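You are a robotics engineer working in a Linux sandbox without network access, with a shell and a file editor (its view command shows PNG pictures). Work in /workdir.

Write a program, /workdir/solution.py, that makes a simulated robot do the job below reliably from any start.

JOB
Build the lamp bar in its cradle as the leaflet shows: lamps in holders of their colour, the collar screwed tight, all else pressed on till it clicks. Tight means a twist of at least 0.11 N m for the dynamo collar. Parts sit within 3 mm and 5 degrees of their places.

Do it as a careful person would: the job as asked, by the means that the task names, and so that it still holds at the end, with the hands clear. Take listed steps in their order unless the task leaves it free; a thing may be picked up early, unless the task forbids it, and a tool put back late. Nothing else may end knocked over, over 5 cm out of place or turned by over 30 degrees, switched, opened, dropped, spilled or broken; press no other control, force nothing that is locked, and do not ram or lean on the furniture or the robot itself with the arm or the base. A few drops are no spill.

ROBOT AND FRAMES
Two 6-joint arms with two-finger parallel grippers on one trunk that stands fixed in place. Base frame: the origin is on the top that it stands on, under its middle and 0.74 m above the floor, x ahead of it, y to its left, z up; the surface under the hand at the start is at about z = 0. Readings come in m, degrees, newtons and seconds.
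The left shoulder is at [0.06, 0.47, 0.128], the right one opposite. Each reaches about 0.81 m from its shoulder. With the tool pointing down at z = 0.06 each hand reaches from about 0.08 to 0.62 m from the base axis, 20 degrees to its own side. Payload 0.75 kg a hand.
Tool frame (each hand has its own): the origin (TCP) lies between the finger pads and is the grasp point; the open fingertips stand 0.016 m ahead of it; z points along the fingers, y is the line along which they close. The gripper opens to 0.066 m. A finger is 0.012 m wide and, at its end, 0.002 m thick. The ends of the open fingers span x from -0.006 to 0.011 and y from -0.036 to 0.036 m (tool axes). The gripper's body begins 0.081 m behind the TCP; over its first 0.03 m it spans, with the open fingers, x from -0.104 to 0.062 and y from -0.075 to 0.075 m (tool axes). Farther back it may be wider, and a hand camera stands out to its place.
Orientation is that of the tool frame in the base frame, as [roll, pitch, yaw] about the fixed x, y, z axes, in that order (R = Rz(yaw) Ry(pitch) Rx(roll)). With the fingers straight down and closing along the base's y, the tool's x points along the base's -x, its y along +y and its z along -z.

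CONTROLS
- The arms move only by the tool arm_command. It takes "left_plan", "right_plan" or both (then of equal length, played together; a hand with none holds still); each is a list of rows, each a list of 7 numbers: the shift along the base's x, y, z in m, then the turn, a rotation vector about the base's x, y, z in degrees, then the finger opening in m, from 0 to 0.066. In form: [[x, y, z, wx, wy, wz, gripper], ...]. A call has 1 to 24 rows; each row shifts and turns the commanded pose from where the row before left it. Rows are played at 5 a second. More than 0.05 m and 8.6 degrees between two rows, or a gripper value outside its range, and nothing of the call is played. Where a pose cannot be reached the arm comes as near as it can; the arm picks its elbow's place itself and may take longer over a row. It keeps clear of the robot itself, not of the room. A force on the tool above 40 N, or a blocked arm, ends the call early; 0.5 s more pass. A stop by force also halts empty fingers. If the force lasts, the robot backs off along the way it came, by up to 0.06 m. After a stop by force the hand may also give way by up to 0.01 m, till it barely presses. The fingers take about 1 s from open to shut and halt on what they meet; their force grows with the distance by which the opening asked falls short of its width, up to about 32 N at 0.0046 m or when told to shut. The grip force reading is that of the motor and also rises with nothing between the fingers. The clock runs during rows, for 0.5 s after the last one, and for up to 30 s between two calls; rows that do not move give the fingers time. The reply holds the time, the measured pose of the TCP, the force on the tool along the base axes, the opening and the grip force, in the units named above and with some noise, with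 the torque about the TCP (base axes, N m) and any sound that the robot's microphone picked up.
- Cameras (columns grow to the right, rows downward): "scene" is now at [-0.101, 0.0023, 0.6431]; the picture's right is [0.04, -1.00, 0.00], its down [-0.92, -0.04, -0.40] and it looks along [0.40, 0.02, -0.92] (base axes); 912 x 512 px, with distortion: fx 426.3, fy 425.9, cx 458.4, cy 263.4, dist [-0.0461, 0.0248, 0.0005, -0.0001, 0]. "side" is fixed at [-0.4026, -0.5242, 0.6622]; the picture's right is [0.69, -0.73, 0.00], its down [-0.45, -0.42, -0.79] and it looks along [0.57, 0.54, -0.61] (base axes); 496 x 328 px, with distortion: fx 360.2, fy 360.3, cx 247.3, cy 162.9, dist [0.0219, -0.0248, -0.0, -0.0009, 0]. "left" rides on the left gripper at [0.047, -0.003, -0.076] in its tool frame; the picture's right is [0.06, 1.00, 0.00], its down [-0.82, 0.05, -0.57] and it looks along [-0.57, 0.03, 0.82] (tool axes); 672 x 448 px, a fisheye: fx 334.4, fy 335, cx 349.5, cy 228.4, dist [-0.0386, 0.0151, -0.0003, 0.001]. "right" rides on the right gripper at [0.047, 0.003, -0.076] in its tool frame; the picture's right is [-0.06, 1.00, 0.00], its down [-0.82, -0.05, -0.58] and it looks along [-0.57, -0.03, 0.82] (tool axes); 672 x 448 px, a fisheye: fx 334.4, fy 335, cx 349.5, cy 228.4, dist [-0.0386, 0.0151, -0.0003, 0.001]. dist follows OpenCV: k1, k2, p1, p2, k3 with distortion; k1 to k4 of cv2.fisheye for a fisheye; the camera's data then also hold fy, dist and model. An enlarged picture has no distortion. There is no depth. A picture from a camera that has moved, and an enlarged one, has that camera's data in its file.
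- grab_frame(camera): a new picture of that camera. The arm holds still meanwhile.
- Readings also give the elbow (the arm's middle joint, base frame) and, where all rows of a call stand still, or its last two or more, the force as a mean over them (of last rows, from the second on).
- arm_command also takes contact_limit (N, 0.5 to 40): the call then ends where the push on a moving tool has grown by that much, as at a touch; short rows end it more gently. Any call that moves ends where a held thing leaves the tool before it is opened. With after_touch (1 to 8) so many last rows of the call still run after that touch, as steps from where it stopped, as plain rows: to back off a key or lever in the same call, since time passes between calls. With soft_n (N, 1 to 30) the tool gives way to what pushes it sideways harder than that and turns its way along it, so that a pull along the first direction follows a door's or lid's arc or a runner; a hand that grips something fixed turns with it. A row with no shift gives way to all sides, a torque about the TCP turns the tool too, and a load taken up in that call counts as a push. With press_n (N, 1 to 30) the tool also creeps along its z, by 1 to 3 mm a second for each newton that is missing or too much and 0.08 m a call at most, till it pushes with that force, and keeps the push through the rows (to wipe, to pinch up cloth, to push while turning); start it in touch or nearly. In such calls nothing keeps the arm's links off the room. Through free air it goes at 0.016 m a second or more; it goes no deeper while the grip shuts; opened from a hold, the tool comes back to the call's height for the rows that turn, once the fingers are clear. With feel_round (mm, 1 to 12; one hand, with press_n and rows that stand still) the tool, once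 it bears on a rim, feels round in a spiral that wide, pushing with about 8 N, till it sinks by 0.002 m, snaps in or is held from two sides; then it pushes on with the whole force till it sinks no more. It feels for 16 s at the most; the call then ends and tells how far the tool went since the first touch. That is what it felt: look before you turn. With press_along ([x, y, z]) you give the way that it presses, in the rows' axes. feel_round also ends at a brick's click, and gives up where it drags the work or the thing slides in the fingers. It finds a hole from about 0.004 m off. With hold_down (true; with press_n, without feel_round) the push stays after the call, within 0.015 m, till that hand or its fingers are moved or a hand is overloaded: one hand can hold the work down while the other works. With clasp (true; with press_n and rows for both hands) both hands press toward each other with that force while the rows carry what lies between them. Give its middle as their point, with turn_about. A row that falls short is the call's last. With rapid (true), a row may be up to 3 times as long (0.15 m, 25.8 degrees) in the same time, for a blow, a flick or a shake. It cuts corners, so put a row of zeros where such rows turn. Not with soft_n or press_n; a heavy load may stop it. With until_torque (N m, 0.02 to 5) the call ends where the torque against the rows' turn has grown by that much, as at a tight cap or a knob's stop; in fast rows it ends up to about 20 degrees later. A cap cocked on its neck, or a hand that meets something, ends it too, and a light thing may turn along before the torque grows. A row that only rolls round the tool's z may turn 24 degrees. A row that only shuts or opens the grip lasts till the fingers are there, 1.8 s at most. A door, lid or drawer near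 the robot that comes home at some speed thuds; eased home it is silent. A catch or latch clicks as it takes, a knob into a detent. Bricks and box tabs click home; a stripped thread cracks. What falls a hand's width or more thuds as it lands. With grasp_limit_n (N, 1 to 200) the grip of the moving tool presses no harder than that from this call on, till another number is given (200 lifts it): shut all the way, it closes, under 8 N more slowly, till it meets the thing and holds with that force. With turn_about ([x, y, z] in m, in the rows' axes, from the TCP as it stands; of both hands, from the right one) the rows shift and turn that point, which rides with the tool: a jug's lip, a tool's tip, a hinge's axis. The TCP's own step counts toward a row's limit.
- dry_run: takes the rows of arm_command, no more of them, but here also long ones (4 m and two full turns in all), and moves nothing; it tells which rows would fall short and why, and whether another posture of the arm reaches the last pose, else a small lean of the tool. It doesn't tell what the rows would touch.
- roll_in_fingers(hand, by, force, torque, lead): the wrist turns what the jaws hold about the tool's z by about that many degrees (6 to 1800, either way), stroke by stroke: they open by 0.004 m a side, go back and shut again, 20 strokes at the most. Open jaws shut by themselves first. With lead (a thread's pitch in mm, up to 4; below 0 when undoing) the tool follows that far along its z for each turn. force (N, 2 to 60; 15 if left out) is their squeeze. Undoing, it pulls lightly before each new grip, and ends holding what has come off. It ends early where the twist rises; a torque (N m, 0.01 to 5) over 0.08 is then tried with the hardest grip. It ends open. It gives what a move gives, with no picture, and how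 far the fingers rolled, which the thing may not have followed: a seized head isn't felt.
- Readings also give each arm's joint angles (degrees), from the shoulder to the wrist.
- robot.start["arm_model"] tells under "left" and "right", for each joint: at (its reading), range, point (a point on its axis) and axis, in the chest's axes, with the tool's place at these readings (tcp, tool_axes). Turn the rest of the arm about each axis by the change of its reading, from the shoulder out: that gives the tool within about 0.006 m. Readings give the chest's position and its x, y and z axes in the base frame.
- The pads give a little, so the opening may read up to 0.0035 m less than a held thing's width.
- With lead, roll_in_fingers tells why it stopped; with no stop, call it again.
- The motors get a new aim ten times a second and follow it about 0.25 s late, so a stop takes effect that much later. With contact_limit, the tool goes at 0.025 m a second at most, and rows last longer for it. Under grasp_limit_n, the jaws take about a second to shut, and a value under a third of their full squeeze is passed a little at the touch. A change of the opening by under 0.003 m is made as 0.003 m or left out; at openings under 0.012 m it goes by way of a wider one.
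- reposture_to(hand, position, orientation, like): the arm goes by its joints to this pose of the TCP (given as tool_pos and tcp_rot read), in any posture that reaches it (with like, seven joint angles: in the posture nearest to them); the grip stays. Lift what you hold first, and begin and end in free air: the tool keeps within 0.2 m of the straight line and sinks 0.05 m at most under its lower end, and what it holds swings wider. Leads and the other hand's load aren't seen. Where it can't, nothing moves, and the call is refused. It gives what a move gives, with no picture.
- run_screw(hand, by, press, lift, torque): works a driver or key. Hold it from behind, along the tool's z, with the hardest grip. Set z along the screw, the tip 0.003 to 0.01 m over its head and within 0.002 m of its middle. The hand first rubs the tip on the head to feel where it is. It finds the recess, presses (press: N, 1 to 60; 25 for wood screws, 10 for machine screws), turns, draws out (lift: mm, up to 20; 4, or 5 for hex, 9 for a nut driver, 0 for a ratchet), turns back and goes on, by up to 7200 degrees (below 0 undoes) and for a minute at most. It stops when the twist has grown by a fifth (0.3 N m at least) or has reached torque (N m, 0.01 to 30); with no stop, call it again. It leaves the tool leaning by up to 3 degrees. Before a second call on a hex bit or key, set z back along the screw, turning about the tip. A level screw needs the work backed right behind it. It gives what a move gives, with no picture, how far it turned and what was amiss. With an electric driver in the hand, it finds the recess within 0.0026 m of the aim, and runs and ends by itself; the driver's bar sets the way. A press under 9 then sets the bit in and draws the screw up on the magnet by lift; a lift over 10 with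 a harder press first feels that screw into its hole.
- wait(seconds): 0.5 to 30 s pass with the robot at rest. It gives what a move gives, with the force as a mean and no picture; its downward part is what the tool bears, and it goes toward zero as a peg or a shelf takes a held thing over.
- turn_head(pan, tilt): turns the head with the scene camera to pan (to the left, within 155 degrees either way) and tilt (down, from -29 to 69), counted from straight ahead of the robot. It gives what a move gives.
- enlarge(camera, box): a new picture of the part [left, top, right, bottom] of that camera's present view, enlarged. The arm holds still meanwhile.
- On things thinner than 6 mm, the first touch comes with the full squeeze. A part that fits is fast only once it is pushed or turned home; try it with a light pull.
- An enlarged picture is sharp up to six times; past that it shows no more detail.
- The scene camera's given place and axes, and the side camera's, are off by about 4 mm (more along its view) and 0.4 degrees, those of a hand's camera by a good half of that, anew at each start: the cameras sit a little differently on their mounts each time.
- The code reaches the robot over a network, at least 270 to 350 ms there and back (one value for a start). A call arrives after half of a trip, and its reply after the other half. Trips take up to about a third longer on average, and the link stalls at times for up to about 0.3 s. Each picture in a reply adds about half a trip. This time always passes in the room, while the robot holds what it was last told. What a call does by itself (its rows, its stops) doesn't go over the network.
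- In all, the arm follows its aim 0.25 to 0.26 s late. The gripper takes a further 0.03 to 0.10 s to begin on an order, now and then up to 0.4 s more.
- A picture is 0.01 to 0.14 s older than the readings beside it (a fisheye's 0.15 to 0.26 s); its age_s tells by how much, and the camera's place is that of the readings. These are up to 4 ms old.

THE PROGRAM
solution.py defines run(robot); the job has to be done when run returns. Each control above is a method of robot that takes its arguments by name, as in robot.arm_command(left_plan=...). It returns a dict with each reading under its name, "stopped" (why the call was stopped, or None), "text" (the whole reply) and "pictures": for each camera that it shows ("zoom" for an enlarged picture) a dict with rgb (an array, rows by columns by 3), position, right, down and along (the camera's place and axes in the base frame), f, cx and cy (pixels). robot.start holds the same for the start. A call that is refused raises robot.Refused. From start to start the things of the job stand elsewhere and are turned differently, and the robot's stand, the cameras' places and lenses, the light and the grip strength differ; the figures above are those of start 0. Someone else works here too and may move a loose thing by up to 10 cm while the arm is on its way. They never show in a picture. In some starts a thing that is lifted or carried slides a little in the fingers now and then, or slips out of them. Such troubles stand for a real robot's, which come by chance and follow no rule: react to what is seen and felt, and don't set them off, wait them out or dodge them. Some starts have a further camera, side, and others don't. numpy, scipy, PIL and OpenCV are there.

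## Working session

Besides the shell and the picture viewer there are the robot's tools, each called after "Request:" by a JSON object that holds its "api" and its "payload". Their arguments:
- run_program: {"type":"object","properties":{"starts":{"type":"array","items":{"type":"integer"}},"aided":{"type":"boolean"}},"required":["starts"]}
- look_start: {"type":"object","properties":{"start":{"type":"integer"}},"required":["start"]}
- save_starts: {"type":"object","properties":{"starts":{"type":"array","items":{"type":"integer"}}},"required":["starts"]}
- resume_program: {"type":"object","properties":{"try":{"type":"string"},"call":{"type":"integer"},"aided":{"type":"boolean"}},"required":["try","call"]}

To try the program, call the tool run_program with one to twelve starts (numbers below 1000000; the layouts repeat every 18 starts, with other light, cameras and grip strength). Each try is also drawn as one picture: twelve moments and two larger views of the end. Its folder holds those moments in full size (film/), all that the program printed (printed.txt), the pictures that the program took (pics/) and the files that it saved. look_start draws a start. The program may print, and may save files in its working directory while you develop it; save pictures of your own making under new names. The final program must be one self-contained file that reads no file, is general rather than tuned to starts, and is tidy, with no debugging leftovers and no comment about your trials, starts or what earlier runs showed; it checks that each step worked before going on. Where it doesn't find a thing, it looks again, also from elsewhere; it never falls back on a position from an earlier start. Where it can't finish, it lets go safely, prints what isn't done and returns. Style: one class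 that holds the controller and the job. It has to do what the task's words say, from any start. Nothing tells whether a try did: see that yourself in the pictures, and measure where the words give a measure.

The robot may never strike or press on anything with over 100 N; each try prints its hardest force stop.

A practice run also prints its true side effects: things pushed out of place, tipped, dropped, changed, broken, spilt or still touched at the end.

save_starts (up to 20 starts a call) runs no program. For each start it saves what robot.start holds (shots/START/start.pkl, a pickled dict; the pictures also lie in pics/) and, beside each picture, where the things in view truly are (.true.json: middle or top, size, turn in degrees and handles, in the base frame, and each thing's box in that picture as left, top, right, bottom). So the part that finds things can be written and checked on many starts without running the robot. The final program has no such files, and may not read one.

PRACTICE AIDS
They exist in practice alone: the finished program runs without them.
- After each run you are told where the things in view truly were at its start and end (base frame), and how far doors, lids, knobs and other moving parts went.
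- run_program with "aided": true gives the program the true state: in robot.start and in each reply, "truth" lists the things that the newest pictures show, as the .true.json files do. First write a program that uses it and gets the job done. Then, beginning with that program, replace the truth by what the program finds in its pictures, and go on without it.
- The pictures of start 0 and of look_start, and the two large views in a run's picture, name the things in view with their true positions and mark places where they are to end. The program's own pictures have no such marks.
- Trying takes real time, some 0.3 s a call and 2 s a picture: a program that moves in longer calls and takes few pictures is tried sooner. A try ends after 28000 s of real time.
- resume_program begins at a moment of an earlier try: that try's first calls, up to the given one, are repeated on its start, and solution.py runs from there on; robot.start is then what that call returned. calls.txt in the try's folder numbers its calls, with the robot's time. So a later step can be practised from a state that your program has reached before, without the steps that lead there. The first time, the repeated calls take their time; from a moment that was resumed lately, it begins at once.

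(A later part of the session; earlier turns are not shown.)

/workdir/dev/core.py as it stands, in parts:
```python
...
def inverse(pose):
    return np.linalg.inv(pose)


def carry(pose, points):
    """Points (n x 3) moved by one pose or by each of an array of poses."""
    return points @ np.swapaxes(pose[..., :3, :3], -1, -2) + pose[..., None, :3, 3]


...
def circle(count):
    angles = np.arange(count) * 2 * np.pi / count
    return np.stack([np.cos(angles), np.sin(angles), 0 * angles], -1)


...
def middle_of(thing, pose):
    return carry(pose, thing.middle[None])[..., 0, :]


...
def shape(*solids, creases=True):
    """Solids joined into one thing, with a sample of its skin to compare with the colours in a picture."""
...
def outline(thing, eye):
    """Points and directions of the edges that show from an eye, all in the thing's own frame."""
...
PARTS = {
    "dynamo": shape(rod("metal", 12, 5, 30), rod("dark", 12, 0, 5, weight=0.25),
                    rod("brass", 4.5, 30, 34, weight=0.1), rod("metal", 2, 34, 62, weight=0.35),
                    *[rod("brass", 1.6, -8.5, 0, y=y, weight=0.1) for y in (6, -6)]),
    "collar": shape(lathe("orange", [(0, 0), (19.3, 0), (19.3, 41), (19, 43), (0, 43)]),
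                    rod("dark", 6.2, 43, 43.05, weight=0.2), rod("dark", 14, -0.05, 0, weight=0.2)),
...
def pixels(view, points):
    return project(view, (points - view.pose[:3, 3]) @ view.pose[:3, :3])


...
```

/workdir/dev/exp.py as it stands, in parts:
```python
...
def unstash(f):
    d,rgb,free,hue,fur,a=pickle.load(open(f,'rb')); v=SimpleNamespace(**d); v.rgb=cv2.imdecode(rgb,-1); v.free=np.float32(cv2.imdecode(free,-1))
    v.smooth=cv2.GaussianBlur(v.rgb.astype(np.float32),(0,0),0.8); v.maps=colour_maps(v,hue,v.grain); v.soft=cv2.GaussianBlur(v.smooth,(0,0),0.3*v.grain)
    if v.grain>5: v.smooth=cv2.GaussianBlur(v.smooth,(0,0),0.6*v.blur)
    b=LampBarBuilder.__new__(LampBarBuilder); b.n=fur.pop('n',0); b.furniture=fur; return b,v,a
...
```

Request:
{"api": "run_program", "payload": {"starts": [102,103,104,105,106,107,108,109], "aided": true}}

```text
start 102: the program ran to its end; ended at 3590 s after 1626 calls; force stops 1, the hardest at 45 N; side effects: none; picture: runs/046_start102/film.png
truly, at the start (base frame, m): dynamo middle [0.319, -0.111, 0.012], turned 7.0 degrees; dynamo collar middle [0.463, -0.199, 0.027], turned 101.0 degrees; blinker block middle [0.419, -0.334, 0.007], turned -113.0 degrees; red lamp middle [0.326, 0.147, 0.007], turned -107.0 degrees; green lamp middle [0.496, 0.324, 0.007], turned 153.0 degrees; yellow lamp middle [0.145, 0.288, 0.007], turned 138.0 degrees; yellow lamp middle [0.521, 0.266, 0.007], turned -22.0 degrees; green lamp middle [0.289, 0.278, 0.007], turned 111.0 degrees; red lamp middle [0.414, 0.04, 0.007], turned -175.0 degrees; lamp lens middle [0.422, 0.241, 0.018], turned 129.0 degrees; lamp lens middle [0.285, 0.412, 0.012], turned -89.0 degrees; lamp lens middle [0.478, 0.158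, 0.012], turned -160.0 degrees; lamp lens middle [0.343, 0.046, 0.012], turned 177.0 degrees; lamp lens middle [0.33, 0.214, 0.012], turned 92.0 degrees; lamp lens middle [0.232, 0.311, 0.012], turned -105.0 degrees; propeller middle [0.191, -0.286, 0.008], turned 53.0 degrees
truly, at the end (base frame, m): dynamo middle [0.27, 0.036, 0.06], turned -94.0 degrees; dynamo collar middle [0.27, 0.036, 0.045], turned -35.0 degrees; blinker block middle [0.27, -0.014, 0.031], turned 90.0 degrees; red lamp middle [0.27, 0.201, 0.034], turned 121.0 degrees; green lamp middle [0.27, -0.089, 0.034], turned -121.0 degrees; yellow lamp middle [0.27, -0.049, 0.034], turned -47.0 degrees; yellow lamp middle [0.27, 0.121, 0.034], turned 120.0 degrees; green lamp middle [0.27, 0.161, 0.035], turned 110.0 degrees; red lamp middle [0.27, -0.129, 0.035], turned 43.0 degrees; lamp lens middle [0.145, 0.13, 0.013], turned -75.0 degrees; lamp lens middle [0.27, -0.129, 0.039], turned 151.0 degrees; lamp lens middle [0.27, 0.121, 0.039], turned 16.0 degrees; lamp lens middle [0.27, -0.049, 0.039], turned 26.0 degrees; lamp lens middle [0.27, 0.201, 0.039], turned 135.0 degrees; lamp lens middle [0.27, 0.161, 0.039], turned 105.0 degrees; propeller middle [0.271, 0.021, 0.076], turned 178.0 degrees
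nd): the force on the tool passed its limit at 45 N (the readings are from after the stop); the commanded pose is now the measured one
propeller: the propeller is not where it was
propeller: the propeller is not where it was
propeller: the propeller is not where it was
propeller: stopped in row 3 (left hand): the arm was blocked (hand on something outside); the commanded pose is now the measured one
propeller: stopped in row 3 (left hand): the arm was blocked (hand on something outside); the commanded pose is now the measured one
propeller: the propeller is not where it was
propeller: the propeller is not where it was
GAVE UP propeller the propeller could not be fitted
The lamp bar is built.
tries 21 picks 81

start 103: the program ran to its end; ended at 2172 s after 1128 calls; force stops 0; side effects: none; picture: runs/046_start103/film.png
truly, at the start (base frame, m): dynamo middle [0.316, -0.302, 0.012], turned -46.0 degrees; dynamo collar middle [0.279, -0.215, 0.025], turned 163.0 degrees; blinker block middle [0.365, -0.389, 0.007], turned 28.0 degrees; red lamp middle [0.293, 0.143, 0.008], turned -136.0 degrees; green lamp middle [0.431, 0.032, 0.007], turned -59.0 degrees; yellow lamp middle [0.431, -0.085, 0.007], turned -85.0 degrees; yellow lamp middle [0.376, 0.133, 0.013], turned -135.0 degrees; green lamp middle [0.474, 0.301, 0.007], turned 41.0 degrees; red lamp middle [0.298, 0.006, 0.007], turned -155.0 degrees; lamp lens middle [0.356, 0.046, 0.018], turned -148.0 degrees; lamp lens middle [0.284, 0.207, 0.015], turned -165.0 degrees; lamp lens middle [0.393, 0.327, 0.012], turned 11.0 degrees; lamp lens middle [0.238, 0.299, 0.012], turned 74.0 degrees; lamp lens middle [0.166, 0.228, 0.012], turned -4.0 degrees; lamp lens middle [0.43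, 0.205, 0.012], turned 164.0 degrees; propeller middle [0.093, -0.239, 0.008], turned -52.0 degrees
truly, at the end (base frame, m): dynamo middle [0.22, -0.014, 0.06], turned -90.0 degrees; dynamo collar middle [0.22, -0.014, 0.045], turned -134.0 degrees; blinker block middle [0.22, -0.064, 0.031], turned -90.0 degrees; red lamp middle [0.22, -0.179, 0.034], turned -121.0 degrees; green lamp middle [0.221, -0.139, 0.034], turned -106.0 degrees; yellow lamp middle [0.22, 0.071, 0.034], turned 114.0 degrees; yellow lamp middle [0.22, -0.099, 0.034], turned -106.0 degrees; green lamp middle [0.22, 0.11, 0.034], turned 104.0 degrees; red lamp middle [0.22, 0.15, 0.035], turned 120.0 degrees; lamp lens middle [0.22, -0.099, 0.039], turned -20.0 degrees; lamp lens middle [0.22, -0.179, 0.039], turned -92.0 degrees; lamp lens middle [0.22, 0.151, 0.039], turned -60.0 degrees; lamp lens middle [0.22, 0.071, 0.039], turned 92.0 degrees; lamp lens middle [0.22, -0.139, 0.039], turned -31.0 degrees; lamp lens middle [0.22, 0.111, 0.039], turned 89.0 degrees; propeller middle [0.23, -0.002, 0.076], turned 150.0 degrees
dynamo: the dynamo is not between the fingers as it should be
cap: the cap is not between the fingers as it should be
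cap: the cap does not go into its seat
The lamp bar is built.
tries 26 picks 41

start 104: the program ran to its end; ended at 2790 s after 1194 calls; force stops 3, the hardest at 51 N; side effects: none; picture: runs/046_start104/film.png
truly, at the start (base frame, m): dynamo middle [0.328, 0.012, 0.012], turned 163.0 degrees; dynamo collar middle [0.154, -0.154, 0.021], turned -147.0 degrees; blinker block middle [0.434, -0.289, 0.007], turned 113.0 degrees; red lamp middle [0.247, 0.378, 0.007], turned -68.0 degrees; green lamp middle [0.239, 0.28, 0.007], turned 80.0 degrees; yellow lamp middle [0.473, 0.074, 0.007], turned -122.0 degrees; yellow lamp middle [0.457, 0.415, 0.007], turned 151.0 degrees; green lamp middle [0.535, 0.306, 0.007], turned 26.0 degrees; red lamp middle [0.446, 0.364, 0.007], turned -114.0 degrees; lamp lens middle [0.48, 0.262, 0.012], turned 7.0 degrees; lamp lens middle [0.495, 0.154, 0.013], turned 164.0 degrees; lamp lens middle [0.184, 0.21, 0.012], turned 17.0 degrees; lamp lens middle [0.433, 0.122, 0.018], turned -165.0 degrees; lamp lens middle [0.323, 0.226, 0.015], turned 5.0 degrees; lamp lens middle [0.476, 0.009, 0.012], turned 74.0 degrees; propeller middle [0.198, -0.322, 0.008], turned -40.0 degrees
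truly, at the end (base frame, m): dynamo middle [0.27, 0.036, 0.06], turned -87.0 degrees; dynamo collar middle [0.27, 0.036, 0.045], turned 126.0 degrees; blinker block middle [0.27, -0.014, 0.031], turned 90.0 degrees; red lamp middle [0.27, 0.2, 0.034], turned 81.0 degrees; green lamp middle [0.27, 0.16, 0.034], turned 78.0 degrees; yellow lamp middle [0.27, -0.049, 0.034], turned -164.0 degrees; yellow lamp middle [0.27, 0.12, 0.034], turned 94.0 degrees; green lamp middle [0.271, -0.089, 0.034], turned -148.0 degrees; red lamp middle [0.27, -0.129, 0.034], turned -46.0 degrees; lamp lens middle [0.271, 0.201, 0.039], turned 141.0 degrees; lamp lens middle [0.27, -0.089, 0.039], turned 46.0 degrees; lamp lens middle [0.27, 0.121, 0.039], turned 105.0 degrees; lamp lens middle [0.27, 0.161, 0.039], turned 0.0 degrees; lamp lens middle [0.27, -0.049, 0.039], turned -60.0 degrees; lamp lens middle [0.27, -0.129, 0.039], turned 88.0 degrees; propeller middle [0.268, 0.02, 0.076], turned 165.0 degrees
propeller: the propeller slipped out of the fingers
propeller: the propeller is not where it was
propeller: the propeller is not where it was
propeller: the propeller slipped out of the fingers
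propeller: stopped in row 3 (left hand): the force on the tool passed its limit at 40 N (the readings are from after the stop); the commanded pose is now the measured one
propeller: the propeller is not where it was
propeller: stopped in row 3 (left hand): the force on the tool passed its limit at 42 N (the readings are from after the stop); the commanded pose is now the measured one
propeller: the propeller is not where it was
GAVE UP propeller the propeller could not be fitted
The lamp bar is built.
tries 17 picks 54

start 105: the program ran to its end; ended at 5266 s after 2496 calls; force stops 0; side effects: none; picture: runs/046_start105/film.png
truly, at the start (base frame, m): dynamo middle [0.142, -0.258, 0.012], turned 89.0 degrees; dynamo collar middle [0.352, -0.256, 0.025], turned 23.0 degrees; blinker block middle [0.194, -0.355, 0.007], turned -168.0 degrees; red lamp middle [0.326, 0.34, 0.007], turned 146.0 degrees; green lamp middle [0.544, 0.245, 0.007], turned -159.0 degrees; yellow lamp middle [0.424, -0.132, 0.007], turned -102.0 degrees; yellow lamp middle [0.277, -0.012, 0.007], turned -81.0 degrees; green lamp middle [0.352, 0.169, 0.013], turned -89.0 degrees; red lamp middle [0.248, 0.233, 0.007], turned -102.0 degrees; lamp lens middle [0.406, -0.035, 0.012], turned 42.0 degrees; lamp lens middle [0.263, 0.318, 0.012], turned 124.0 degrees; lamp lens middle [0.431, 0.139, 0.012], turned -107.0 degrees; lamp lens middle [0.416, -0.274, 0.012], turned -80.0 degrees; lamp lens middle [0.393, 0.252, 0.018], turned -18.0 degrees; lamp lens middle [0.424, 0.042, 0.013], turned 0.0 degrees; propeller middle [0.22, -0.4, 0.008], turned 24.0 degrees
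truly, at the end (base frame, m): dynamo middle [0.22, -0.014, 0.06], turned -90.0 degrees; dynamo collar middle [0.22, -0.014, 0.045], turned 12.0 degrees; blinker block middle [0.22, -0.064, 0.031], turned -90.0 degrees; red lamp middle [0.221, -0.179, 0.034], turned -101.0 degrees; green lamp middle [0.221, -0.139, 0.034], turned -42.0 degrees; yellow lamp middle [0.219, 0.071, 0.034], turned 150.0 degrees; yellow lamp middle [0.221, -0.1, 0.035], turned -106.0 degrees; green lamp middle [0.219, 0.111, 0.034], turned 45.0 degrees; red lamp middle [0.219, 0.151, 0.034], turned 105.0 degrees; lamp lens middle [0.221, -0.1, 0.069], turned -14.0 degrees; lamp lens middle [0.219, 0.151, 0.039], turned -25.0 degrees; lamp lens middle [0.219, 0.071, 0.039], turned 0.0 degrees; lamp lens middle [0.221, -0.099, 0.039], turned -120.0 degrees; lamp lens middle [0.221, -0.139, 0.039], turned -91.0 degrees; lamp lens middle [0.219, 0.111, 0.039], turned -177.0 degrees; propeller middle [0.231, -0.052, 0.041], turned 32.0 degrees
t where it was
lens: something is in the way of the lens
lens: something is in the way of the lens
lens: the lens is not where it was
lens: the lens is not where it was
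lens: the lens is not where it was
lens: the lens is not where it was
lens: the lens is not where it was
lens: the lens is not where it was
lens: the lens is not where it was
lens: the lens is not where it was
lens: the lens is not where it was
lens: the lens is not where it was
GAVE UP lens the lens could not be fitted
GAVE UP propeller the board has come out of its place in the cradle
GAVE UP cap the board has come out of its place in the cradle
Not done: the board has come out of its place in the cradle. Still to fit: cap.
tries 19 picks 48

start 106: the program ran to its end; ended at 5935 s after 3475 calls; force stops 1, the hardest at 40 N; side effects: none; picture: runs/046_start106/film.png
truly, at the start (base frame, m): dynamo middle [0.334, -0.34, 0.012], turned -35.0 degrees; dynamo collar middle [0.424, -0.147, 0.021], turned -162.0 degrees; blinker block middle [0.397, -0.198, 0.007], turned 92.0 degrees; red lamp middle [0.267, 0.071, 0.007], turned 2.0 degrees; green lamp middle [0.157, 0.301, 0.007], turned 176.0 degrees; yellow lamp middle [0.503, 0.304, 0.007], turned -159.0 degrees; yellow lamp middle [0.269, 0.163, 0.007], turned 71.0 degrees; green lamp middle [0.423, -0.096, 0.007], turned 16.0 degrees; red lamp middle [0.247, 0.228, 0.007], turned -71.0 degrees; lamp lens middle [0.402, 0.3, 0.012], turned 89.0 degrees; lamp lens middle [0.39, 0.13, 0.018], turned 43.0 degrees; lamp lens middle [0.278, 0.126, 0.012], turned -91.0 degrees; lamp lens middle [0.256, 0.38, 0.012], turned 28.0 degrees; lamp lens middle [0.343, 0.37, 0.012], turned -146.0 degrees; lamp lens middle [0.273, 0.014, 0.012], turned -163.0 degrees; propeller middle [0.08, -0.181, 0.008], turned -155.0 degrees
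truly, at the end (base frame, m): dynamo middle [0.22, -0.014, 0.06], turned -90.0 degrees; dynamo collar middle [0.22, -0.014, 0.045], turned -144.0 degrees; blinker block middle [0.22, -0.064, 0.031], turned -89.0 degrees; red lamp middle [0.22, -0.179, 0.034], turned 104.0 degrees; green lamp middle [0.22, -0.139, 0.034], turned -48.0 degrees; yellow lamp middle [0.22, -0.099, 0.034], turned -107.0 degrees; yellow lamp middle [0.219, 0.071, 0.034], turned -119.0 degrees; green lamp middle [0.219, 0.111, 0.034], turned 120.0 degrees; red lamp middle [0.219, 0.151, 0.034], turned 105.0 degrees; lamp lens middle [0.219, 0.111, 0.04], turned 131.0 degrees; lamp lens middle [0.22, -0.139, 0.039], turned 131.0 degrees; lamp lens middle [0.219, 0.151, 0.039], turned -176.0 degrees; lamp lens middle [0.219, 0.071, 0.04], turned 107.0 degrees; lamp lens middle [0.22, -0.179, 0.039], turned -151.0 degrees; lamp lens middle [0.22, -0.099, 0.039], turned -4.0 degrees; propeller middle [0.226, -0.029, 0.076], turned 30.0 degrees
 is held
lens: the lens does not go into its seat
lens: the lens cannot be fitted as it is held
lens: the lens cannot be fitted as it is held
lens: the lens cannot be fitted as it is held
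lens: the lens cannot be fitted as it is held
lens: the lens cannot be fitted as it is held
GAVE UP lens the lens could not be fitted
lens: the lens is not between the fingers as it should be
lens: the lens is not where it was
lens: the lens does not go into its seat
lens: the lens is not where it was
lens: the lens is not where it was
lens: the lens is not where it was
lens: the lens is not where it was
lens: the lens does not go into its seat
lens: the lens does not go into its seat
The lamp bar is built.
tries 74 picks 99

start 107: the program ran to its end; ended at 2873 s after 1577 calls; force stops 0; side effects: none; picture: runs/046_start107/film.png
truly, at the start (base frame, m): dynamo middle [0.327, 0.06, 0.012], turned 72.0 degrees; dynamo collar middle [0.415, -0.219, 0.021], turned -177.0 degrees; blinker block middle [0.153, -0.241, 0.007], turned -144.0 degrees; red lamp middle [0.308, 0.269, 0.013], turned -177.0 degrees; green lamp middle [0.18, 0.384, 0.007], turned -80.0 degrees; yellow lamp middle [0.241, 0.303, 0.008], turned 113.0 degrees; yellow lamp middle [0.234, 0.071, 0.007], turned -87.0 degrees; green lamp middle [0.36, 0.395, 0.007], turned -32.0 degrees; red lamp middle [0.382, 0.082, 0.007], turned -6.0 degrees; lamp lens middle [0.309, 0.187, 0.018], turned -105.0 degrees; lamp lens middle [0.175, 0.278, 0.012], turned 34.0 degrees; lamp lens middle [0.375, 0.2, 0.012], turned -28.0 degrees; lamp lens middle [0.394, 0.288, 0.012], turned -125.0 degrees; lamp lens middle [0.181, 0.334, 0.012], turned 21.0 degrees; lamp lens middle [0.23, 0.194, 0.012], turned -140.0 degrees; propeller middle [0.223, -0.325, 0.008], turned -41.0 degrees
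truly, at the end (base frame, m): dynamo middle [0.17, 0.036, 0.06], turned 90.0 degrees; dynamo collar middle [0.17, 0.036, 0.045], turned -165.0 degrees; blinker block middle [0.17, -0.014, 0.031], turned 90.0 degrees; red lamp middle [0.171, -0.129, 0.034], turned -166.0 degrees; green lamp middle [-0.159, -0.002, 0.007], turned 36.0 degrees; yellow lamp middle [0.17, 0.121, 0.034], turned 180.0 degrees; yellow lamp middle [0.185, -0.035, 0.029], turned 57.0 degrees; green lamp middle [0.17, 0.161, 0.034], turned 104.0 degrees; red lamp middle [0.17, 0.201, 0.034], turned 93.0 degrees; lamp lens middle [0.171, -0.129, 0.039], turned -75.0 degrees; lamp lens middle [0.17, 0.161, 0.039], turned 106.0 degrees; lamp lens middle [0.171, -0.049, 0.039], turned 75.0 degrees; lamp lens middle [0.17, 0.201, 0.039], turned 18.0 degrees; lamp lens middle [0.17, 0.121, 0.039], turned 105.0 degrees; lamp lens middle [0.171, -0.089, 0.039], turned -2.0 degrees; propeller middle [0.154, 0.038, 0.076], turned -90.0 degrees
collar: the collar is not between the fingers as it should be
red lamp: the red lamp does not go into its seat
red lamp: the red lamp does not go into its seat
yellow lamp: the yellow lamp slipped out of the fingers
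GAVE UP yellow lamp no yellow lamp is to be found
GAVE UP green lamp no green lamp is to be found
The lamp bar is built.
tries 33 picks 44

start 108: the program ran to its end; ended at 3116 s after 1126 calls; force stops 0; side effects: none; picture: runs/046_start108/film.png
truly, at the start (base frame, m): dynamo middle [0.286, -0.333, 0.012], turned -116.0 degrees; dynamo collar middle [0.322, -0.232, 0.021], turned 105.0 degrees; blinker block middle [0.218, -0.125, 0.012], turned 50.0 degrees; red lamp middle [0.377, -0.019, 0.007], turned -158.0 degrees; green lamp middle [0.383, 0.028, 0.007], turned -51.0 degrees; yellow lamp middle [0.305, 0.321, 0.013], turned 18.0 degrees; yellow lamp middle [0.38, 0.22, 0.007], turned 155.0 degrees; green lamp middle [0.319, 0.383, 0.007], turned -101.0 degrees; red lamp middle [0.24, 0.114, 0.007], turned -145.0 degrees; lamp lens middle [0.378, 0.094, 0.012], turned -107.0 degrees; lamp lens middle [0.145, 0.266, 0.012], turned 90.0 degrees; lamp lens middle [0.239, 0.441, 0.012], turned -38.0 degrees; lamp lens middle [0.256, 0.374, 0.012], turned -89.0 degrees; lamp lens middle [0.368, 0.436, 0.012], turned -124.0 degrees; lamp lens middle [0.23, 0.203, 0.012], turned 125.0 degrees; propeller middle [0.046, -0.3, 0.008], turned -71.0 degrees
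truly, at the end (base frame, m): dynamo middle [0.17, 0.036, 0.061], turned -90.0 degrees; dynamo collar middle [0.17, 0.036, 0.086], turned -73.0 degrees; blinker block middle [0.17, -0.014, 0.031], turned -89.0 degrees; red lamp middle [0.17, 0.201, 0.034], turned -30.0 degrees; green lamp middle [0.17, 0.161, 0.034], turned 119.0 degrees; yellow lamp middle [0.171, -0.049, 0.034], turned 3.0 degrees; yellow lamp middle [0.17, 0.121, 0.034], turned 120.0 degrees; green lamp middle [0.171, -0.088, 0.034], turned 30.0 degrees; red lamp middle [0.171, -0.128, 0.034], turned 120.0 degrees; lamp lens middle [0.17, 0.161, 0.039], turned 90.0 degrees; lamp lens middle [0.36, -0.707, 0.013], turned 95.0 degrees; lamp lens middle [0.17, 0.201, 0.039], turned 91.0 degrees; lamp lens middle [0.17, 0.121, 0.039], turned 105.0 degrees; lamp lens middle [0.171, -0.049, 0.039], turned 1.0 degrees; lamp lens middle [0.171, -0.089, 0.039], turned -107.0 degrees; propeller middle [0.242, 0.008, 0.012], turned 36.0 degrees
collar: it holds fast, but no click was heard
GAVE UP collar the collar does not get tight
GAVE UP lens no lens is to be found
GAVE UP propeller the board has come out of its place in the cradle
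Not done: the board has come out of its place in the cradle. Still to fit: propeller, cap.
tries 14 picks 33

start 109: the program ran to its end; ended at 2072 s after 1009 calls; force stops 0; side effects: nl lamp0 on the floor; nl dynamo is still touched; nl prop is still touched; picture: runs/046_start109/film.png
truly, at the start (base frame, m): dynamo middle [0.306, -0.232, 0.012], turned -177.0 degrees; dynamo collar middle [0.503, -0.215, 0.021], turned -159.0 degrees; blinker block middle [0.365, -0.398, 0.007], turned -11.0 degrees; red lamp middle [0.349, 0.367, 0.007], turned 80.0 degrees; green lamp middle [0.336, 0.118, 0.007], turned -111.0 degrees; yellow lamp middle [0.31, 0.305, 0.007], turned -173.0 degrees; yellow lamp middle [0.463, 0.016, 0.007], turned 68.0 degrees; green lamp middle [0.498, 0.165, 0.007], turned 53.0 degrees; red lamp middle [0.255, 0.278, 0.007], turned 153.0 degrees; lamp lens middle [0.341, 0.178, 0.013], turned -171.0 degrees; lamp lens middle [0.46, 0.434, 0.012], turned 120.0 degrees; lamp lens middle [0.432, 0.134, 0.018], turned -65.0 degrees; lamp lens middle [0.471, -0.128, 0.012], turned 30.0 degrees; lamp lens middle [0.225, 0.408, 0.012], turned -82.0 degrees; lamp lens middle [0.479, -0.04, 0.012], turned -107.0 degrees; propeller middle [0.291, -0.37, 0.008], turned 151.0 degrees
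truly, at the end (base frame, m): dynamo middle [0.344, 0.447, 0.262], turned -65.0 degrees; dynamo collar middle [0.336, 0.448, 0.249], turned -67.0 degrees; blinker block middle [0.35, 0.406, 0.221], turned 117.0 degrees; red lamp middle [-0.284, 0.519, -0.733], turned -153.0 degrees; green lamp middle [0.277, 0.554, 0.279], turned 120.0 degrees; yellow lamp middle [0.294, 0.52, 0.267], turned 135.0 degrees; yellow lamp middle [0.367, 0.377, 0.213], turned -77.0 degrees; green lamp middle [0.384, 0.343, 0.2], turned -50.0 degrees; red lamp middle [0.26, 0.588, 0.292], turned 119.0 degrees; lamp lens middle [0.297, 0.52, 0.271], turned 139.0 degrees; lamp lens middle [0.28, 0.554, 0.284], turned 131.0 degrees; lamp lens middle [0.387, 0.342, 0.204], turned 21.0 degrees; lamp lens middle [0.37, 0.376, 0.217], turned -63.0 degrees; lamp lens middle [0.263, 0.588, 0.297], turned -116.0 degrees; lamp lens middle [0.404, 0.308, 0.191], turned -178.0 degrees; propeller middle [0.364, 0.44, 0.268], turned -115.0 degrees
GAVE UP red lamp no red lamp is to be found
propeller: the propeller slipped out of the fingers
propeller: the propeller slipped out of the fingers
GAVE UP propeller the board has come out of its place in the cradle
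Not done: the board has come out of its place in the cradle. Still to fit: propeller, cap.
tries 17 picks 30
```

```bash
cd /workdir/runs; for s in 102 103 104; do echo "=== $s"; grep -a -n -v -E "^ |^CHECK" 046_start$s/trace.txt | cut -c1-110 | awk -F: '{k=$2$3; if(k==p){c++} else {if(c)print "   x"c+1; print; c=0}; p=k} END{if(c)print "   x"c+1}'; done
```

```text
=== 102
44:dynamo: TEST DROP at [320.  74.  63.]
77:collar: a pose is out of reach
182:yellow lamp: TEST DROP at [314.  62.  77.]
354:red lamp: TEST DROP at [289. -73.  81.]
367:red lamp: the red lamp is not where it was
397:lens: TEST DROP at [243. 164.  84.]
404:lens: the lens is not where it was
   x3
474:lens: TEST DROP at [228. 192.  79.]
481:lens: the lens is not where it was
   x14
709:GAVE UP lens the lens could not be fitted
715:lens: the lens is not where it was
728:lens: something is in the way of the lens
773:propeller: TEST DROP at [286.   7. 129.]
787:propeller: TEST DROP at [279.  38. 126.]
840:propeller: the propeller slipped out of the fingers
   x2
904:propeller: stopped in row 2 (left hand): the force on the tool passed its limit at 45 N (the readings are 
914:propeller: the propeller is not where it was
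   x3
934:propeller: stopped in row 3 (left hand): the arm was blocked (hand on something outside); the commanded po
   x2
946:propeller: the propeller is not where it was
   x2
962:GAVE UP propeller the propeller could not be fitted
971:cap: TEST DROP at [284.   8. 112.]
1001:The lamp bar is built.
=== 103
39:dynamo: TEST DROP at [193.  10.  79.]
59:dynamo: the dynamo is not between the fingers as it should be
123:blinker: TEST DROP at [206. -89.  61.]
321:lens: TEST DROP at [222.  59.  89.]
378:lens: TEST DROP at [209. 157.  68.]
500:lens: TEST DROP at [ 173. -153.   63.]
564:propeller: TEST DROP at [229.   3. 126.]
577:propeller: TEST DROP at [204. -13. 126.]
610:cap: TEST DROP at [237. -24. 138.]
632:cap: the cap is not between the fingers as it should be
703:cap: the cap does not go into its seat
731:The lamp bar is built.
=== 104
60:collar: TEST DROP at [260.  37. 119.]
77:collar: stopped in row 19 (left hand): the force on the tool passed its limit at 51 N (the readings are fro
262:green lamp: TEST DROP at [262. -89.  79.]
306:red lamp: TEST DROP at [250. -53.  61.]
422:lens: TEST DROP at [258. -30.  91.]
505:lens: TEST DROP at [ 305. -181.   87.]
555:propeller: TEST DROP at [265.  39. 118.]
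566:propeller: TEST DROP at [293.  15. 123.]
629:propeller: the propeller slipped out of the fingers
636:propeller: the propeller is not where it was
   x2
682:propeller: the propeller slipped out of the fingers
692:propeller: stopped in row 3 (left hand): the force on the tool passed its limit at 40 N (the readings are 
699:propeller: the propeller is not where it was
707:propeller: stopped in row 3 (left hand): the force on the tool passed its limit at 42 N (the readings are 
714:propeller: the propeller is not where it was
723:GAVE UP propeller the propeller could not be fitted
741:cap: TEST DROP at [234.  57. 115.]
778:The lamp bar is built.
```

```bash
cd /workdir/runs; for s in 105 106 107 108 109; do echo "=== $s"; grep -a -n -v -E "^ |^CHECK" 046_start$s/trace.txt | cut -c1-90 | awk -F: '{k=$2$3; if(k==p){c++} else {if(c)print "   x"c+1; print; c=0}; p=k} END{if(c)print "   x"c+1}'; done
```

```text
=== 105
100:blinker: TEST DROP at [241. -73.  48.]
364:lens: TEST DROP at [190. 170.  85.]
398:lens: TEST DROP at [ 218. -104.   71.]
405:lens: the lens is not where it was
   x2
465:lens: something is in the way of the lens
   x2
619:lens: the lens is not where it was
   x10
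1343:GAVE UP lens the lens could not be fitted
1353:propeller: TEST DROP at [213. -21. 117.]
1355:GAVE UP propeller the board has come out of its place in the cradle
1365:cap: TEST DROP at [179.  -8. 125.]
1367:GAVE UP cap the board has come out of its place in the cradle
1369:Not done: the board has come out of its place in the cradle. Still to fit: cap.
=== 106
70:collar: TEST DROP at [233. -17. 119.]
140:collar: the collar is not where it was
178:blinker: TEST DROP at [250. -74.  59.]
220:yellow lamp: TEST DROP at [189.  58.  62.]
263:green lamp: TEST DROP at [242. 107.  68.]
337:yellow lamp: TEST DROP at [ 223. -114.   57.]
370:yellow lamp: the yellow lamp is not between the fingers as it should be
440:green lamp: TEST DROP at [ 224. -115.   67.]
467:green lamp: the green lamp is not where it was
569:green lamp: the green lamp slipped out of the fingers
640:lens: TEST DROP at [224. 115.  67.]
675:lens: TEST DROP at [286. 108.  89.]
755:lens: the lens cannot be fitted as it is held
   x5
1151:lens: the lens does not go into its seat
1230:lens: the lens cannot be fitted as it is held
   x5
1549:GAVE UP lens the lens could not be fitted
1567:lens: TEST DROP at [212. 148.  80.]
1582:lens: the lens is not between the fingers as it should be
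1646:lens: the lens is not where it was
1758:lens: the lens does not go into its seat
1771:lens: the lens is not where it was
   x4
1915:lens: the lens does not go into its seat
   x2
2060:lens: TEST DROP at [ 245. -226.   85.]
2096:propeller: TEST DROP at [228. -45. 119.]
2109:propeller: TEST DROP at [205. -11. 136.]
2151:cap: TEST DROP at [238. -53. 115.]
2176:The lamp bar is built.
=== 107
66:collar: TEST DROP at [186.  10. 137.]
80:collar: the collar is not between the fingers as it should be
136:blinker: TEST DROP at [167. -97.  62.]
203:green lamp: TEST DROP at [163. 158.  69.]
233:red lamp: TEST DROP at [188. 196.  81.]
325:red lamp: the red lamp does not go into its seat
   x2
450:yellow lamp: TEST DROP at [ 185. -110.   56.]
491:yellow lamp: the yellow lamp slipped out of the fingers
563:GAVE UP yellow lamp no yellow lamp is to be found
621:GAVE UP green lamp no green lamp is to be found
640:red lamp: TEST DROP at [ 186. -185.   74.]
712:lens: TEST DROP at [169. 214.  68.]
753:lens: TEST DROP at [160. -71.  71.]
895:lens: TEST DROP at [182. -90.  69.]
949:propeller: TEST DROP at [114.  16. 112.]
962:propeller: TEST DROP at [150. -20. 124.]
1001:cap: TEST DROP at [190.  45. 114.]
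1027:The lamp bar is built.
=== 108
89:collar: TEST DROP at [212.  -9. 115.]
185:collar: it holds fast, but no click was heard
242:GAVE UP collar the collar does not get tight
251:blinker: TEST DROP at [226. -26.  57.]
330:green lamp: TEST DROP at [225. 226.  61.]
426:green lamp: TEST DROP at [133.  -5.  88.]
599:lens: TEST DROP at [ 179. -110.   73.]
707:GAVE UP lens no lens is to be found
718:propeller: TEST DROP at [186. -10. 134.]
720:GAVE UP propeller the board has come out of its place in the cradle
722:Not done: the board has come out of its place in the cradle. Still to fit: propeller, 
=== 109
168:red lamp: TEST DROP at [261. 199.  71.]
294:GAVE UP red lamp no red lamp is to be found
326:lens: TEST DROP at [268. 136.  92.]
368:lens: TEST DROP at [285. 216.  80.]
399:lens: TEST DROP at [280. -46.  89.]
470:lens: TEST DROP at [ 257. -105.   83.]
535:propeller: TEST DROP at [278.  38. 120.]
548:propeller: TEST DROP at [261.  38. 111.]
637:propeller: the propeller slipped out of the fingers
   x2
656:GAVE UP propeller the board has come out of its place in the cradle
658:Not done: the board has come out of its place in the cradle. Still to fit: propeller, 
```

```bash
cd /workdir/runs; sed -n '394,432p;474,492p' 046_start102/trace.txt | cut -c1-140; sed -n '770,846p' 046_start102/trace.txt | cut -c1-140
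```

```text
  1309 lower 12.0 [ 0.   0.  -0.2] [ 1.7 -1.1  2.9]
  1311 down [-0.3 -0.1 -0.2] [ 0.8 -0.9  2.1]
  1313 shut 23.2 [-0.1 -0.3  0.3]
lens: TEST DROP at [243. 164.  84.]
  1335 board [36.6 12.8 14.8 16.2 16. ]
  #101 inseat scene lens [-0.  -0.2  3.7 -7.6 -4.4  0. ] 0.3
  #102 found scene lens [0. 0. 0. 0. 0. 0.] 1.25 [160.12 167.79   5.38]
  1335 missing []
  1335 == lens [160.1 167.8   5.4] left 0.768 lean 0 cam top 16  False
  #103 sight left lens [-11.5   0.5 -10.3  82.3 -12.3 -85.9] 0.94
lens: the lens is not where it was
  1361 board [35.3 12.4 13.3 16.1 15.9]
  #104 inseat scene lens [ 0.1  0.2  2.9 -5.  -5.2  0. ] 0.26
  #105 found scene lens [0. 0. 0. 0. 0. 0.] 1.28 [160.9  167.23   6.12]
  1361 missing []
  1361 == lens [160.9 167.2   6.1] left 1.032 lean 0 cam top 16  False
  #106 sight left lens [-6.6 -2.6 -0.2  0.   0.   0. ] 0.96
lens: the lens is not where it was
  1390 board [35.8 13.3 15.5 16.5 15. ]
  #107 inseat scene lens [ 0.3  0.1  3.1 -7.9 -3.9  0. ] 0.28
  #108 found scene lens [0. 0. 0. 0. 0. 0.] 1.26 [160.03 166.92   4.69]
  1390 missing []
  1390 == lens [160.  166.9   4.7] left 1.185 lean 0 cam top 16  False
  #109 sight left lens [-9.7 -3.1  0.3  0.   0.   0. ] 0.91
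lens: the lens is not where it was
  1417 board [34.8 11.4 14.7 17.4 16.9]
  #110 inseat scene lens [-0.  -0.   3.7 -8.1 -4.   0. ] 0.3
  #111 found scene lens [0. 0. 0. 0. 0. 0.] 1.25 [161.18 166.67   5.98]
  1417 missing []
  1417 == lens [161.2 166.7   6. ] left 1.166 lean 0 cam top 16  False
  #112 sight left lens [  8.1  -1.1 -10.2 -30.1 117.7 -44.1] 1.02
  1435 == lens [498.  163.2  12.4] left 1.149 lean 60 cam side 16  False
  #113 sight left lens [ 0.2 -0.1  0.5  0.  -0.1  0.8] 1.44
  1445 lower 12.0 [0.3 0.3 0.9] [ 0.6 -0.9  2.3]
  1446 down [-0.6 -1.  -0.3] [ 1.3 -1.6  1.6]
  1449 shut 23.2 [-0.8 -1.7 -0. ]
  1450 bring 0.739 [  37.9   41.2   82.9   45.1  100.  -136.7]
  #114 seat [-0.06  1.33  0.03  0.01  0.77  0.37] 0.43
  #115 seat [-0.58  0.12  0.29  0.01 -0.    0.1 ] 0.37
lens: TEST DROP at [228. 192.  79.]
  1550 board [35.6 14.3 16.  12.5 13.8]
  #124 inseat scene lens [ 0.2 -0.5  4.4 -2.6 -5.5  0. ] 0.37
  #125 found scene lens [0. 0. 0. 0. 0. 0.] 1.36 [154.24 197.26   5.77]
  1550 missing []
  1550 == lens [154.2 197.3   5.8] left 1.332 lean 0 cam side 16  False
  #126 sight left lens [-0.5 -8.  -0.1  0.   0.   0. ] 0.84
lens: the lens is not where it was
  1578 board [35.4 14.4 16.7 13.2 14.9]
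  #127 inseat scene lens [ 0.3 -0.2  3.4 -2.8 -7.4 -0. ] 0.37
  #128 found scene lens [0. 0. 0. 0. 0. 0.] 1.35 [154.2  197.3    5.75]
  1578 missing []
  1578 == lens [154.2 197.3   5.7] left 1.573 lean 0 cam top 16  False
  #129 sight left lens [ 0.5 -7.9 -0.3  0.   0.   0. ] 0.84
lens: the lens is not where it was
  1602 board [35.1 14.  16.9 13.1 14.7]
  #130 inseat scene lens [ 0.2 -0.4  3.9 -4.3 -6.6 -0. ] 0.38
  #131 found scene lens [0. 0. 0. 0. 0. 0.] 1.27 [155.06 196.12   6.69]
  1602 missing []
  2639 lower 5.0 [-0.4 -0.4  0.4] [1.  0.3 2.2]
  2640 down [ 0.5 -0.6  0.2] [2.  1.3 2. ]
  2643 shut 16.5 [ 0.9 -0.   0.1]
propeller: TEST DROP at [286.   7. 129.]
  2656 board [30.1 11.3 14.8 12.6 13.9]
  #217 inseat scene propeller [-0.3 -0.5  5.9  0.4  3.8  0. ] 0.5
  #218 found scene propeller [0. 0. 0. 0. 0. 0.] 1.52 [320.02  12.17   9.03]
  2656 missing []
  2656 == propeller [320.   12.2   9. ] left 3.622 lean 25 cam side 16  False
  #219 sight left propeller [0.3 0.1 0.2 0.1 0.2 0. ] 1.5
  2683 lower 12.0 [-1.  -1.1  0.8] [ 0.1 -0.4  1. ]
  2684 lower 12.0 [-0.9 -1.6  0.4] [ 2.4 -2.1  0.7]
  2685 lower 12.0 [-0.1 -0.   0.5] [ 2.  -1.7  0.2]
  2686 lower 5.0 [ 1.1  1.  -1. ] [ 0.5 -0.4  1.9]
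  2688 lower 5.0 [-0.3 -1.   1.4] [-0.1  1.6  1. ]
  2689 down [ 0.4  0.2 -0.9] [-2.1  1.2  2.8]
  2691 shut 16.5 [-0.1  0.7 -1.1]
propeller: TEST DROP at [279.  38. 126.]
  2705 board [31.9 11.8 14.8 14.7 12.8]
  #220 inseat scene propeller [ 0.4 -0.1 32.7 -4.  -0.7 -0. ] 0.51
  #221 found scene propeller [0. 0. 0. 0. 0. 0.] 1.46 [342.54  45.5    1.54]
  2705 missing []
  2705 == propeller [342.5  45.5   1.5] left 2.61 lean 25 cam side 16  False
  #222 sight left propeller [-0.9 -1.2 -2.2  0.2  1.4 -0.1] 1.65
  2742 lower 12.0 [-1.6 -1.8  0.3] [ 0.  -1.   0.7]
  2743 lower 12.0 [-0.3 -0.9  2.4] [-0.7  1.1  1.1]
  2744 lower 5.0 [-0.5  0.3 -0.5] [ 0.9 -0.2  3. ]
  2746 down [ 0.3  1.1 -2.4] [-0.2  0.3  3.4]
  2748 shut 16.2 [ 0.2  1.3 -2.5]
  2749 bring 0.709 [  55.6   37.3   63.2   21.2   95.  -124.1]
  #223 seat [ 0.83  1.37  0.31 -0.11  0.47  0.05] 0.45
  #224 seat [-0.3   0.57  0.05  0.   -0.   -0.06] 0.37
  #225 hold left propeller [ 3.5  0.6  1.1 -1.5 -1.1 -1.3] [-0.   -0.44 -0.  ]
  2753 try 0 0 [-1. -0. -0.]
  2759 lower 29.0 [ 0.9  0.5 -0.3] [-0.1  0.4  0.8]
  2760 lower 29.0 [ 0.1 -0.   1.4] [ 1.2 -2.4  1.9]
  2761 bear 1 93.611 [ 0.8  0.3  1.2  0.2 -0.2  0.1] [ 2.6 -6.8  3.4] 16.2 0
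  2762 bear 1 90.477 [-0.1 -0.4  0.9 -0.1  0.  -0.1] [ 3.6 -5.1  0.1] 16.2 0
  2763 bear 1 87.492 [ 0.2 -0.4  1.  -0.3 -0.1 -0.2] [-0.2 -2.   2.2] 16.2 0
  2764 bear 1 85.319 [ 0.6 -0.2  1.8 -0.2 -0.3 -0. ] [ 0.5 -2.3  2.3] 16.2 0
  2765 bear 1 81.686 [ 0.1 -0.3  0.4 -0.1 -0.1 -0.1] [-0.2 -0.8  2.2] 16.2 0
  2766 bear 1 77.963 [ 0.1 -0.3  0.3 -0.  -0.  -0.1] [ 0.5 -1.4  2.7] 16.2 0
  2767 bear 1 74.578 [-0.1 -0.4  0.6 -0.1 -0.1  0. ] [-0.3 -1.9  1.3] 16.2 0
  2768 bear 1 70.558 [ 0.  -0.4 -0.  -0.  -0.  -0.1] [ 0.2 -0.9  2.3] 16.2 0
  2770 bear 1 67.065 [ 0.2 -0.4  0.3 -0.  -0.  -0.1] [-0.3 -1.9  2. ] 16.2 0
  2771 bear 1 66.94 [ 0.3 -0.4  0.1 -0.1  0.2  0. ] [ 3.4 -4.7  3.2] 16.2 0
  2772 bear 7 66.872 [ 0.2 -0.3  0.1 -0.2 -0.   0.1] [ 4.7 -7.9  4.3] 16.2 0
  2773 bear 12 66.943 [ 0.2 -0.3  0.1 -0.  -0.5 -0. ] [-0.5  0.4  8. ] 16.2 0
  2774 bear 17 66.844 [ 0.3 -0.5  0.   0.   0.1 -0.1] [-3.6  4.4 16.7] 16.2 0
  2775 bear 23 66.821 [ 0.3 -0.3  0.  -0.5 -0.3 -0.2] [ 2.7 -7.2 16.3] 16.2 0
  2777 bear 29 66.105 [-0.  -0.1 -0.7 -0.2 -0.3  0.2] [-3.5  4.4 25.2] 16.2 0
  2778 bear 32 66.092 [ 0.1 -0.2 -0.7 -0.1 -0.2  0.1] [-5.3  4.6 27.3] 16.2 0
  2783 ease 14.6 8.831
  2785 bear 7 76.371 [-0.3 -0.3  2.7 -0.4 -0.2 -0.1] [-0.5  0.  11.6] 14.6 0
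  2786 bear 12 76.241 [-0.3 -0.3  3.9 -0.2 -0.  -0. ] [-4.   6.4 16.2] 14.3 0
  2788 bear 17 76.073 [-0.4 -0.2  3.8 -0.4 -0.2 -0.1] [ 1.8 -3.5 27.7] 14.3 0
  2789 bear 23 76.056 [-0.3 -0.3  4.  -0.3 -0.1 -0.1] [-4.6  7.5 25.3] 14.3 0
  2790 bear 29 72.921 [-2.2 -0.2  0.9 -0.1 -0.  -0.2] [-4.1  3.2 30.2] 14.3 0
  2791 bear 29 72.724 [-2.2 -0.2  3.8 -0.1 -0.  -0.3] [-4.7  4.2 31.8] 14.3 0
  2792 bear 32 72.527 [-2.2 -0.4  3.8 -0.2 -0.  -0.4] [-1.4 -0.5 38.8] 14.3 0
  2794 bear 27 72.54 [-2.2 -0.4  4.  -0.1 -0.5 -0.5] [ 2.6 -2.8 25.9] 14.3 0
  2796 bear 27 72.061 [-2.6 -0.3  3.5  0.1  0.1 -0.2] [-6.3  8.3 27.9] 14.3 0
  2798 bear 27 71.73 [-3.4 -0.5  3.7  0.1 -0.4 -0.7] [-7.2  9.4 29.4] 14.3 0
  2800 bear 27 71.977 [-3.3 -0.5  4.2 -0.1 -0.  -0.6] [-6.6 10.2 31.1] 14.6 0
  2802 bear 27 71.377 [-3.2 -1.1  3.4 -0.2 -0.4 -0.6] [ 1.3 -3.  27.3] 14.3 0
  2803 bear 27 70.909 [-3.4 -1.6  3.5 -0.2 -0.7 -0.5] [ 0.7 -5.  25.3] 14.3 0
  2805 bear 27 70.491 [-3.9 -2.3  3.6 -0.4 -0.7 -0.5] [ 1.  -5.4 24.5] 13.7 0
  2806 bear 27 70.347 [-4.4 -2.8  3.5 -0.6 -0.8 -1. ] [ 1.  -4.5 24.8] 13.4 0
  2808 bear 27 70.065 [-4.5 -2.2  3.3 -0.3 -0.2 -0.5] [-7.3  4.7 29. ] 13.2 0
  2814 ease 0.0 7.59
propeller: the propeller slipped out of the fingers
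  2823 board [28.8 12.9 16.5 13.4 13.8]
  #227 inseat scene propeller [-0.1 -0.9 -1.1 -5.8 -5.4  0. ] 1.49
  2823 missing []
  2823 == propeller [273.9  33.7  67.5] left 2.704 lean 25 cam side 16  False
  #228 sight left propeller [ 1.7  1.5 -0.8  4.6  4.8  2.2] 1.59
  2861 lower 12.0 [-0.8 -0.6 -0.2] [-3.1  7.  -0.5]
```

```bash
cd /workdir/runs; ls 046_start102/*.png; ls 046_start102/v | sed -n '60,130p' | tr '\n' ' '
```

```text
046_start102/film.png
046_start102/t0.png
046_start102/t1.png
046_start102/t2.png
046_start102/t3.png
046_start102/t4.png
046_start102/t5.png
046_start102/t6.png
046_start102/t7.png
059_seat.pkl 060_hold.pkl 061_hold2.pkl 062_sight.pkl 063_seat.pkl 064_seat.pkl 065_hold.pkl 066_hold2.pkl 067_sight.pkl 068_sight.pkl 069_seat.pkl 070_seat.pkl 071_hold.pkl 072_hold2.pkl 073_sight.pkl 074_sight.pkl 075_seat.pkl 076_seat.pkl 077_hold.pkl 078_hold2.pkl 079_sight.pkl 080_sight.pkl 081_seat.pkl 082_seat.pkl 083_hold.pkl 084_hold2.pkl 085_sight.pkl 086_sight.pkl 087_inseat.pkl 088_found.pkl 089_sight.pkl 090_sight.pkl 091_sight.pkl 092_sight.pkl 093_inseat.pkl 094_found.pkl 095_sight.pkl 096_seat.pkl 097_seat.pkl 098_hold.pkl 099_hold2.pkl 100_sight.pkl 101_inseat.pkl 102_found.pkl 103_sight.pkl 104_inseat.pkl 105_found.pkl 106_sight.pkl 107_inseat.pkl 108_found.pkl 109_sight.pkl 110_inseat.pkl 111_found.pkl 112_sight.pkl 113_sight.pkl 114_seat.pkl 115_seat.pkl 116_hold.pkl 117_hold2.pkl 118_sight.pkl 119_seat.pkl 120_seat.pkl 121_hold.pkl 122_hold2.pkl 123_sight.pkl 124_inseat.pkl 125_found.pkl 126_sight.pkl 127_inseat.pkl 128_found.pkl 129_sight.pkl 
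```

```bash
cd /workdir/dev; cat > tl.py <<'E'
"""tl.py RUN:n,n,.. ... -> /tmp/w/tl.png : the stashed views (raw crop and overlay) side by side."""
import sys,glob
from exp import *
out=[]
for a in sys.argv[1:]:
    r,ns=a.split(':')
    for n in ns.split(','):
        f=glob.glob(f'/workdir/runs/{r}/v/{int(n):03d}_*.pkl')[0]; b,v,(k,pose,*_)=unstash(f); th=PARTS[k]
        u=pixels(v,middle_of(th,pose)); rr=int(v.grain*1000*(th.radius*1.15+0.012))
        im=cv2.getRectSubPix(v.rgb,(2*rr,2*rr),tuple(map(float,np.clip(u,0,v.rgb.shape[1::-1])))); im=cv2.resize(im,(300,300),interpolation=cv2.INTER_AREA)
        P,_,_=outline(th,(inverse(pose)@v.pose)[:3,3])
        for p in ((pixels(v,carry(pose,P))-u+rr)*150/rr)[::2]: cv2.circle(im,tuple(int(x*16) for x in np.clip(p,-9,999)),10,(255,0,255),-1,cv2.LINE_AA,4)
        cv2.putText(im,f'{r[-3:]}:{n} {v.camera}',(2,14),0,0.5,(255,255,0)); out.append(im)
n=min(5,len(out)); o=np.zeros((300*((len(out)+n-1)//n),300*n,3),np.uint8)
for k,i in enumerate(out): o[k//n*300:k//n*300+300,k%n*300:k%n*300+300]=i
cv2.imwrite('/tmp/w/tl.png',o[...,::-1])
E
mkdir -p /tmp/w; python tl.py 046_start102:102,103,106,125,126,218,219,221,222,225
```

```text
(no output)
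```

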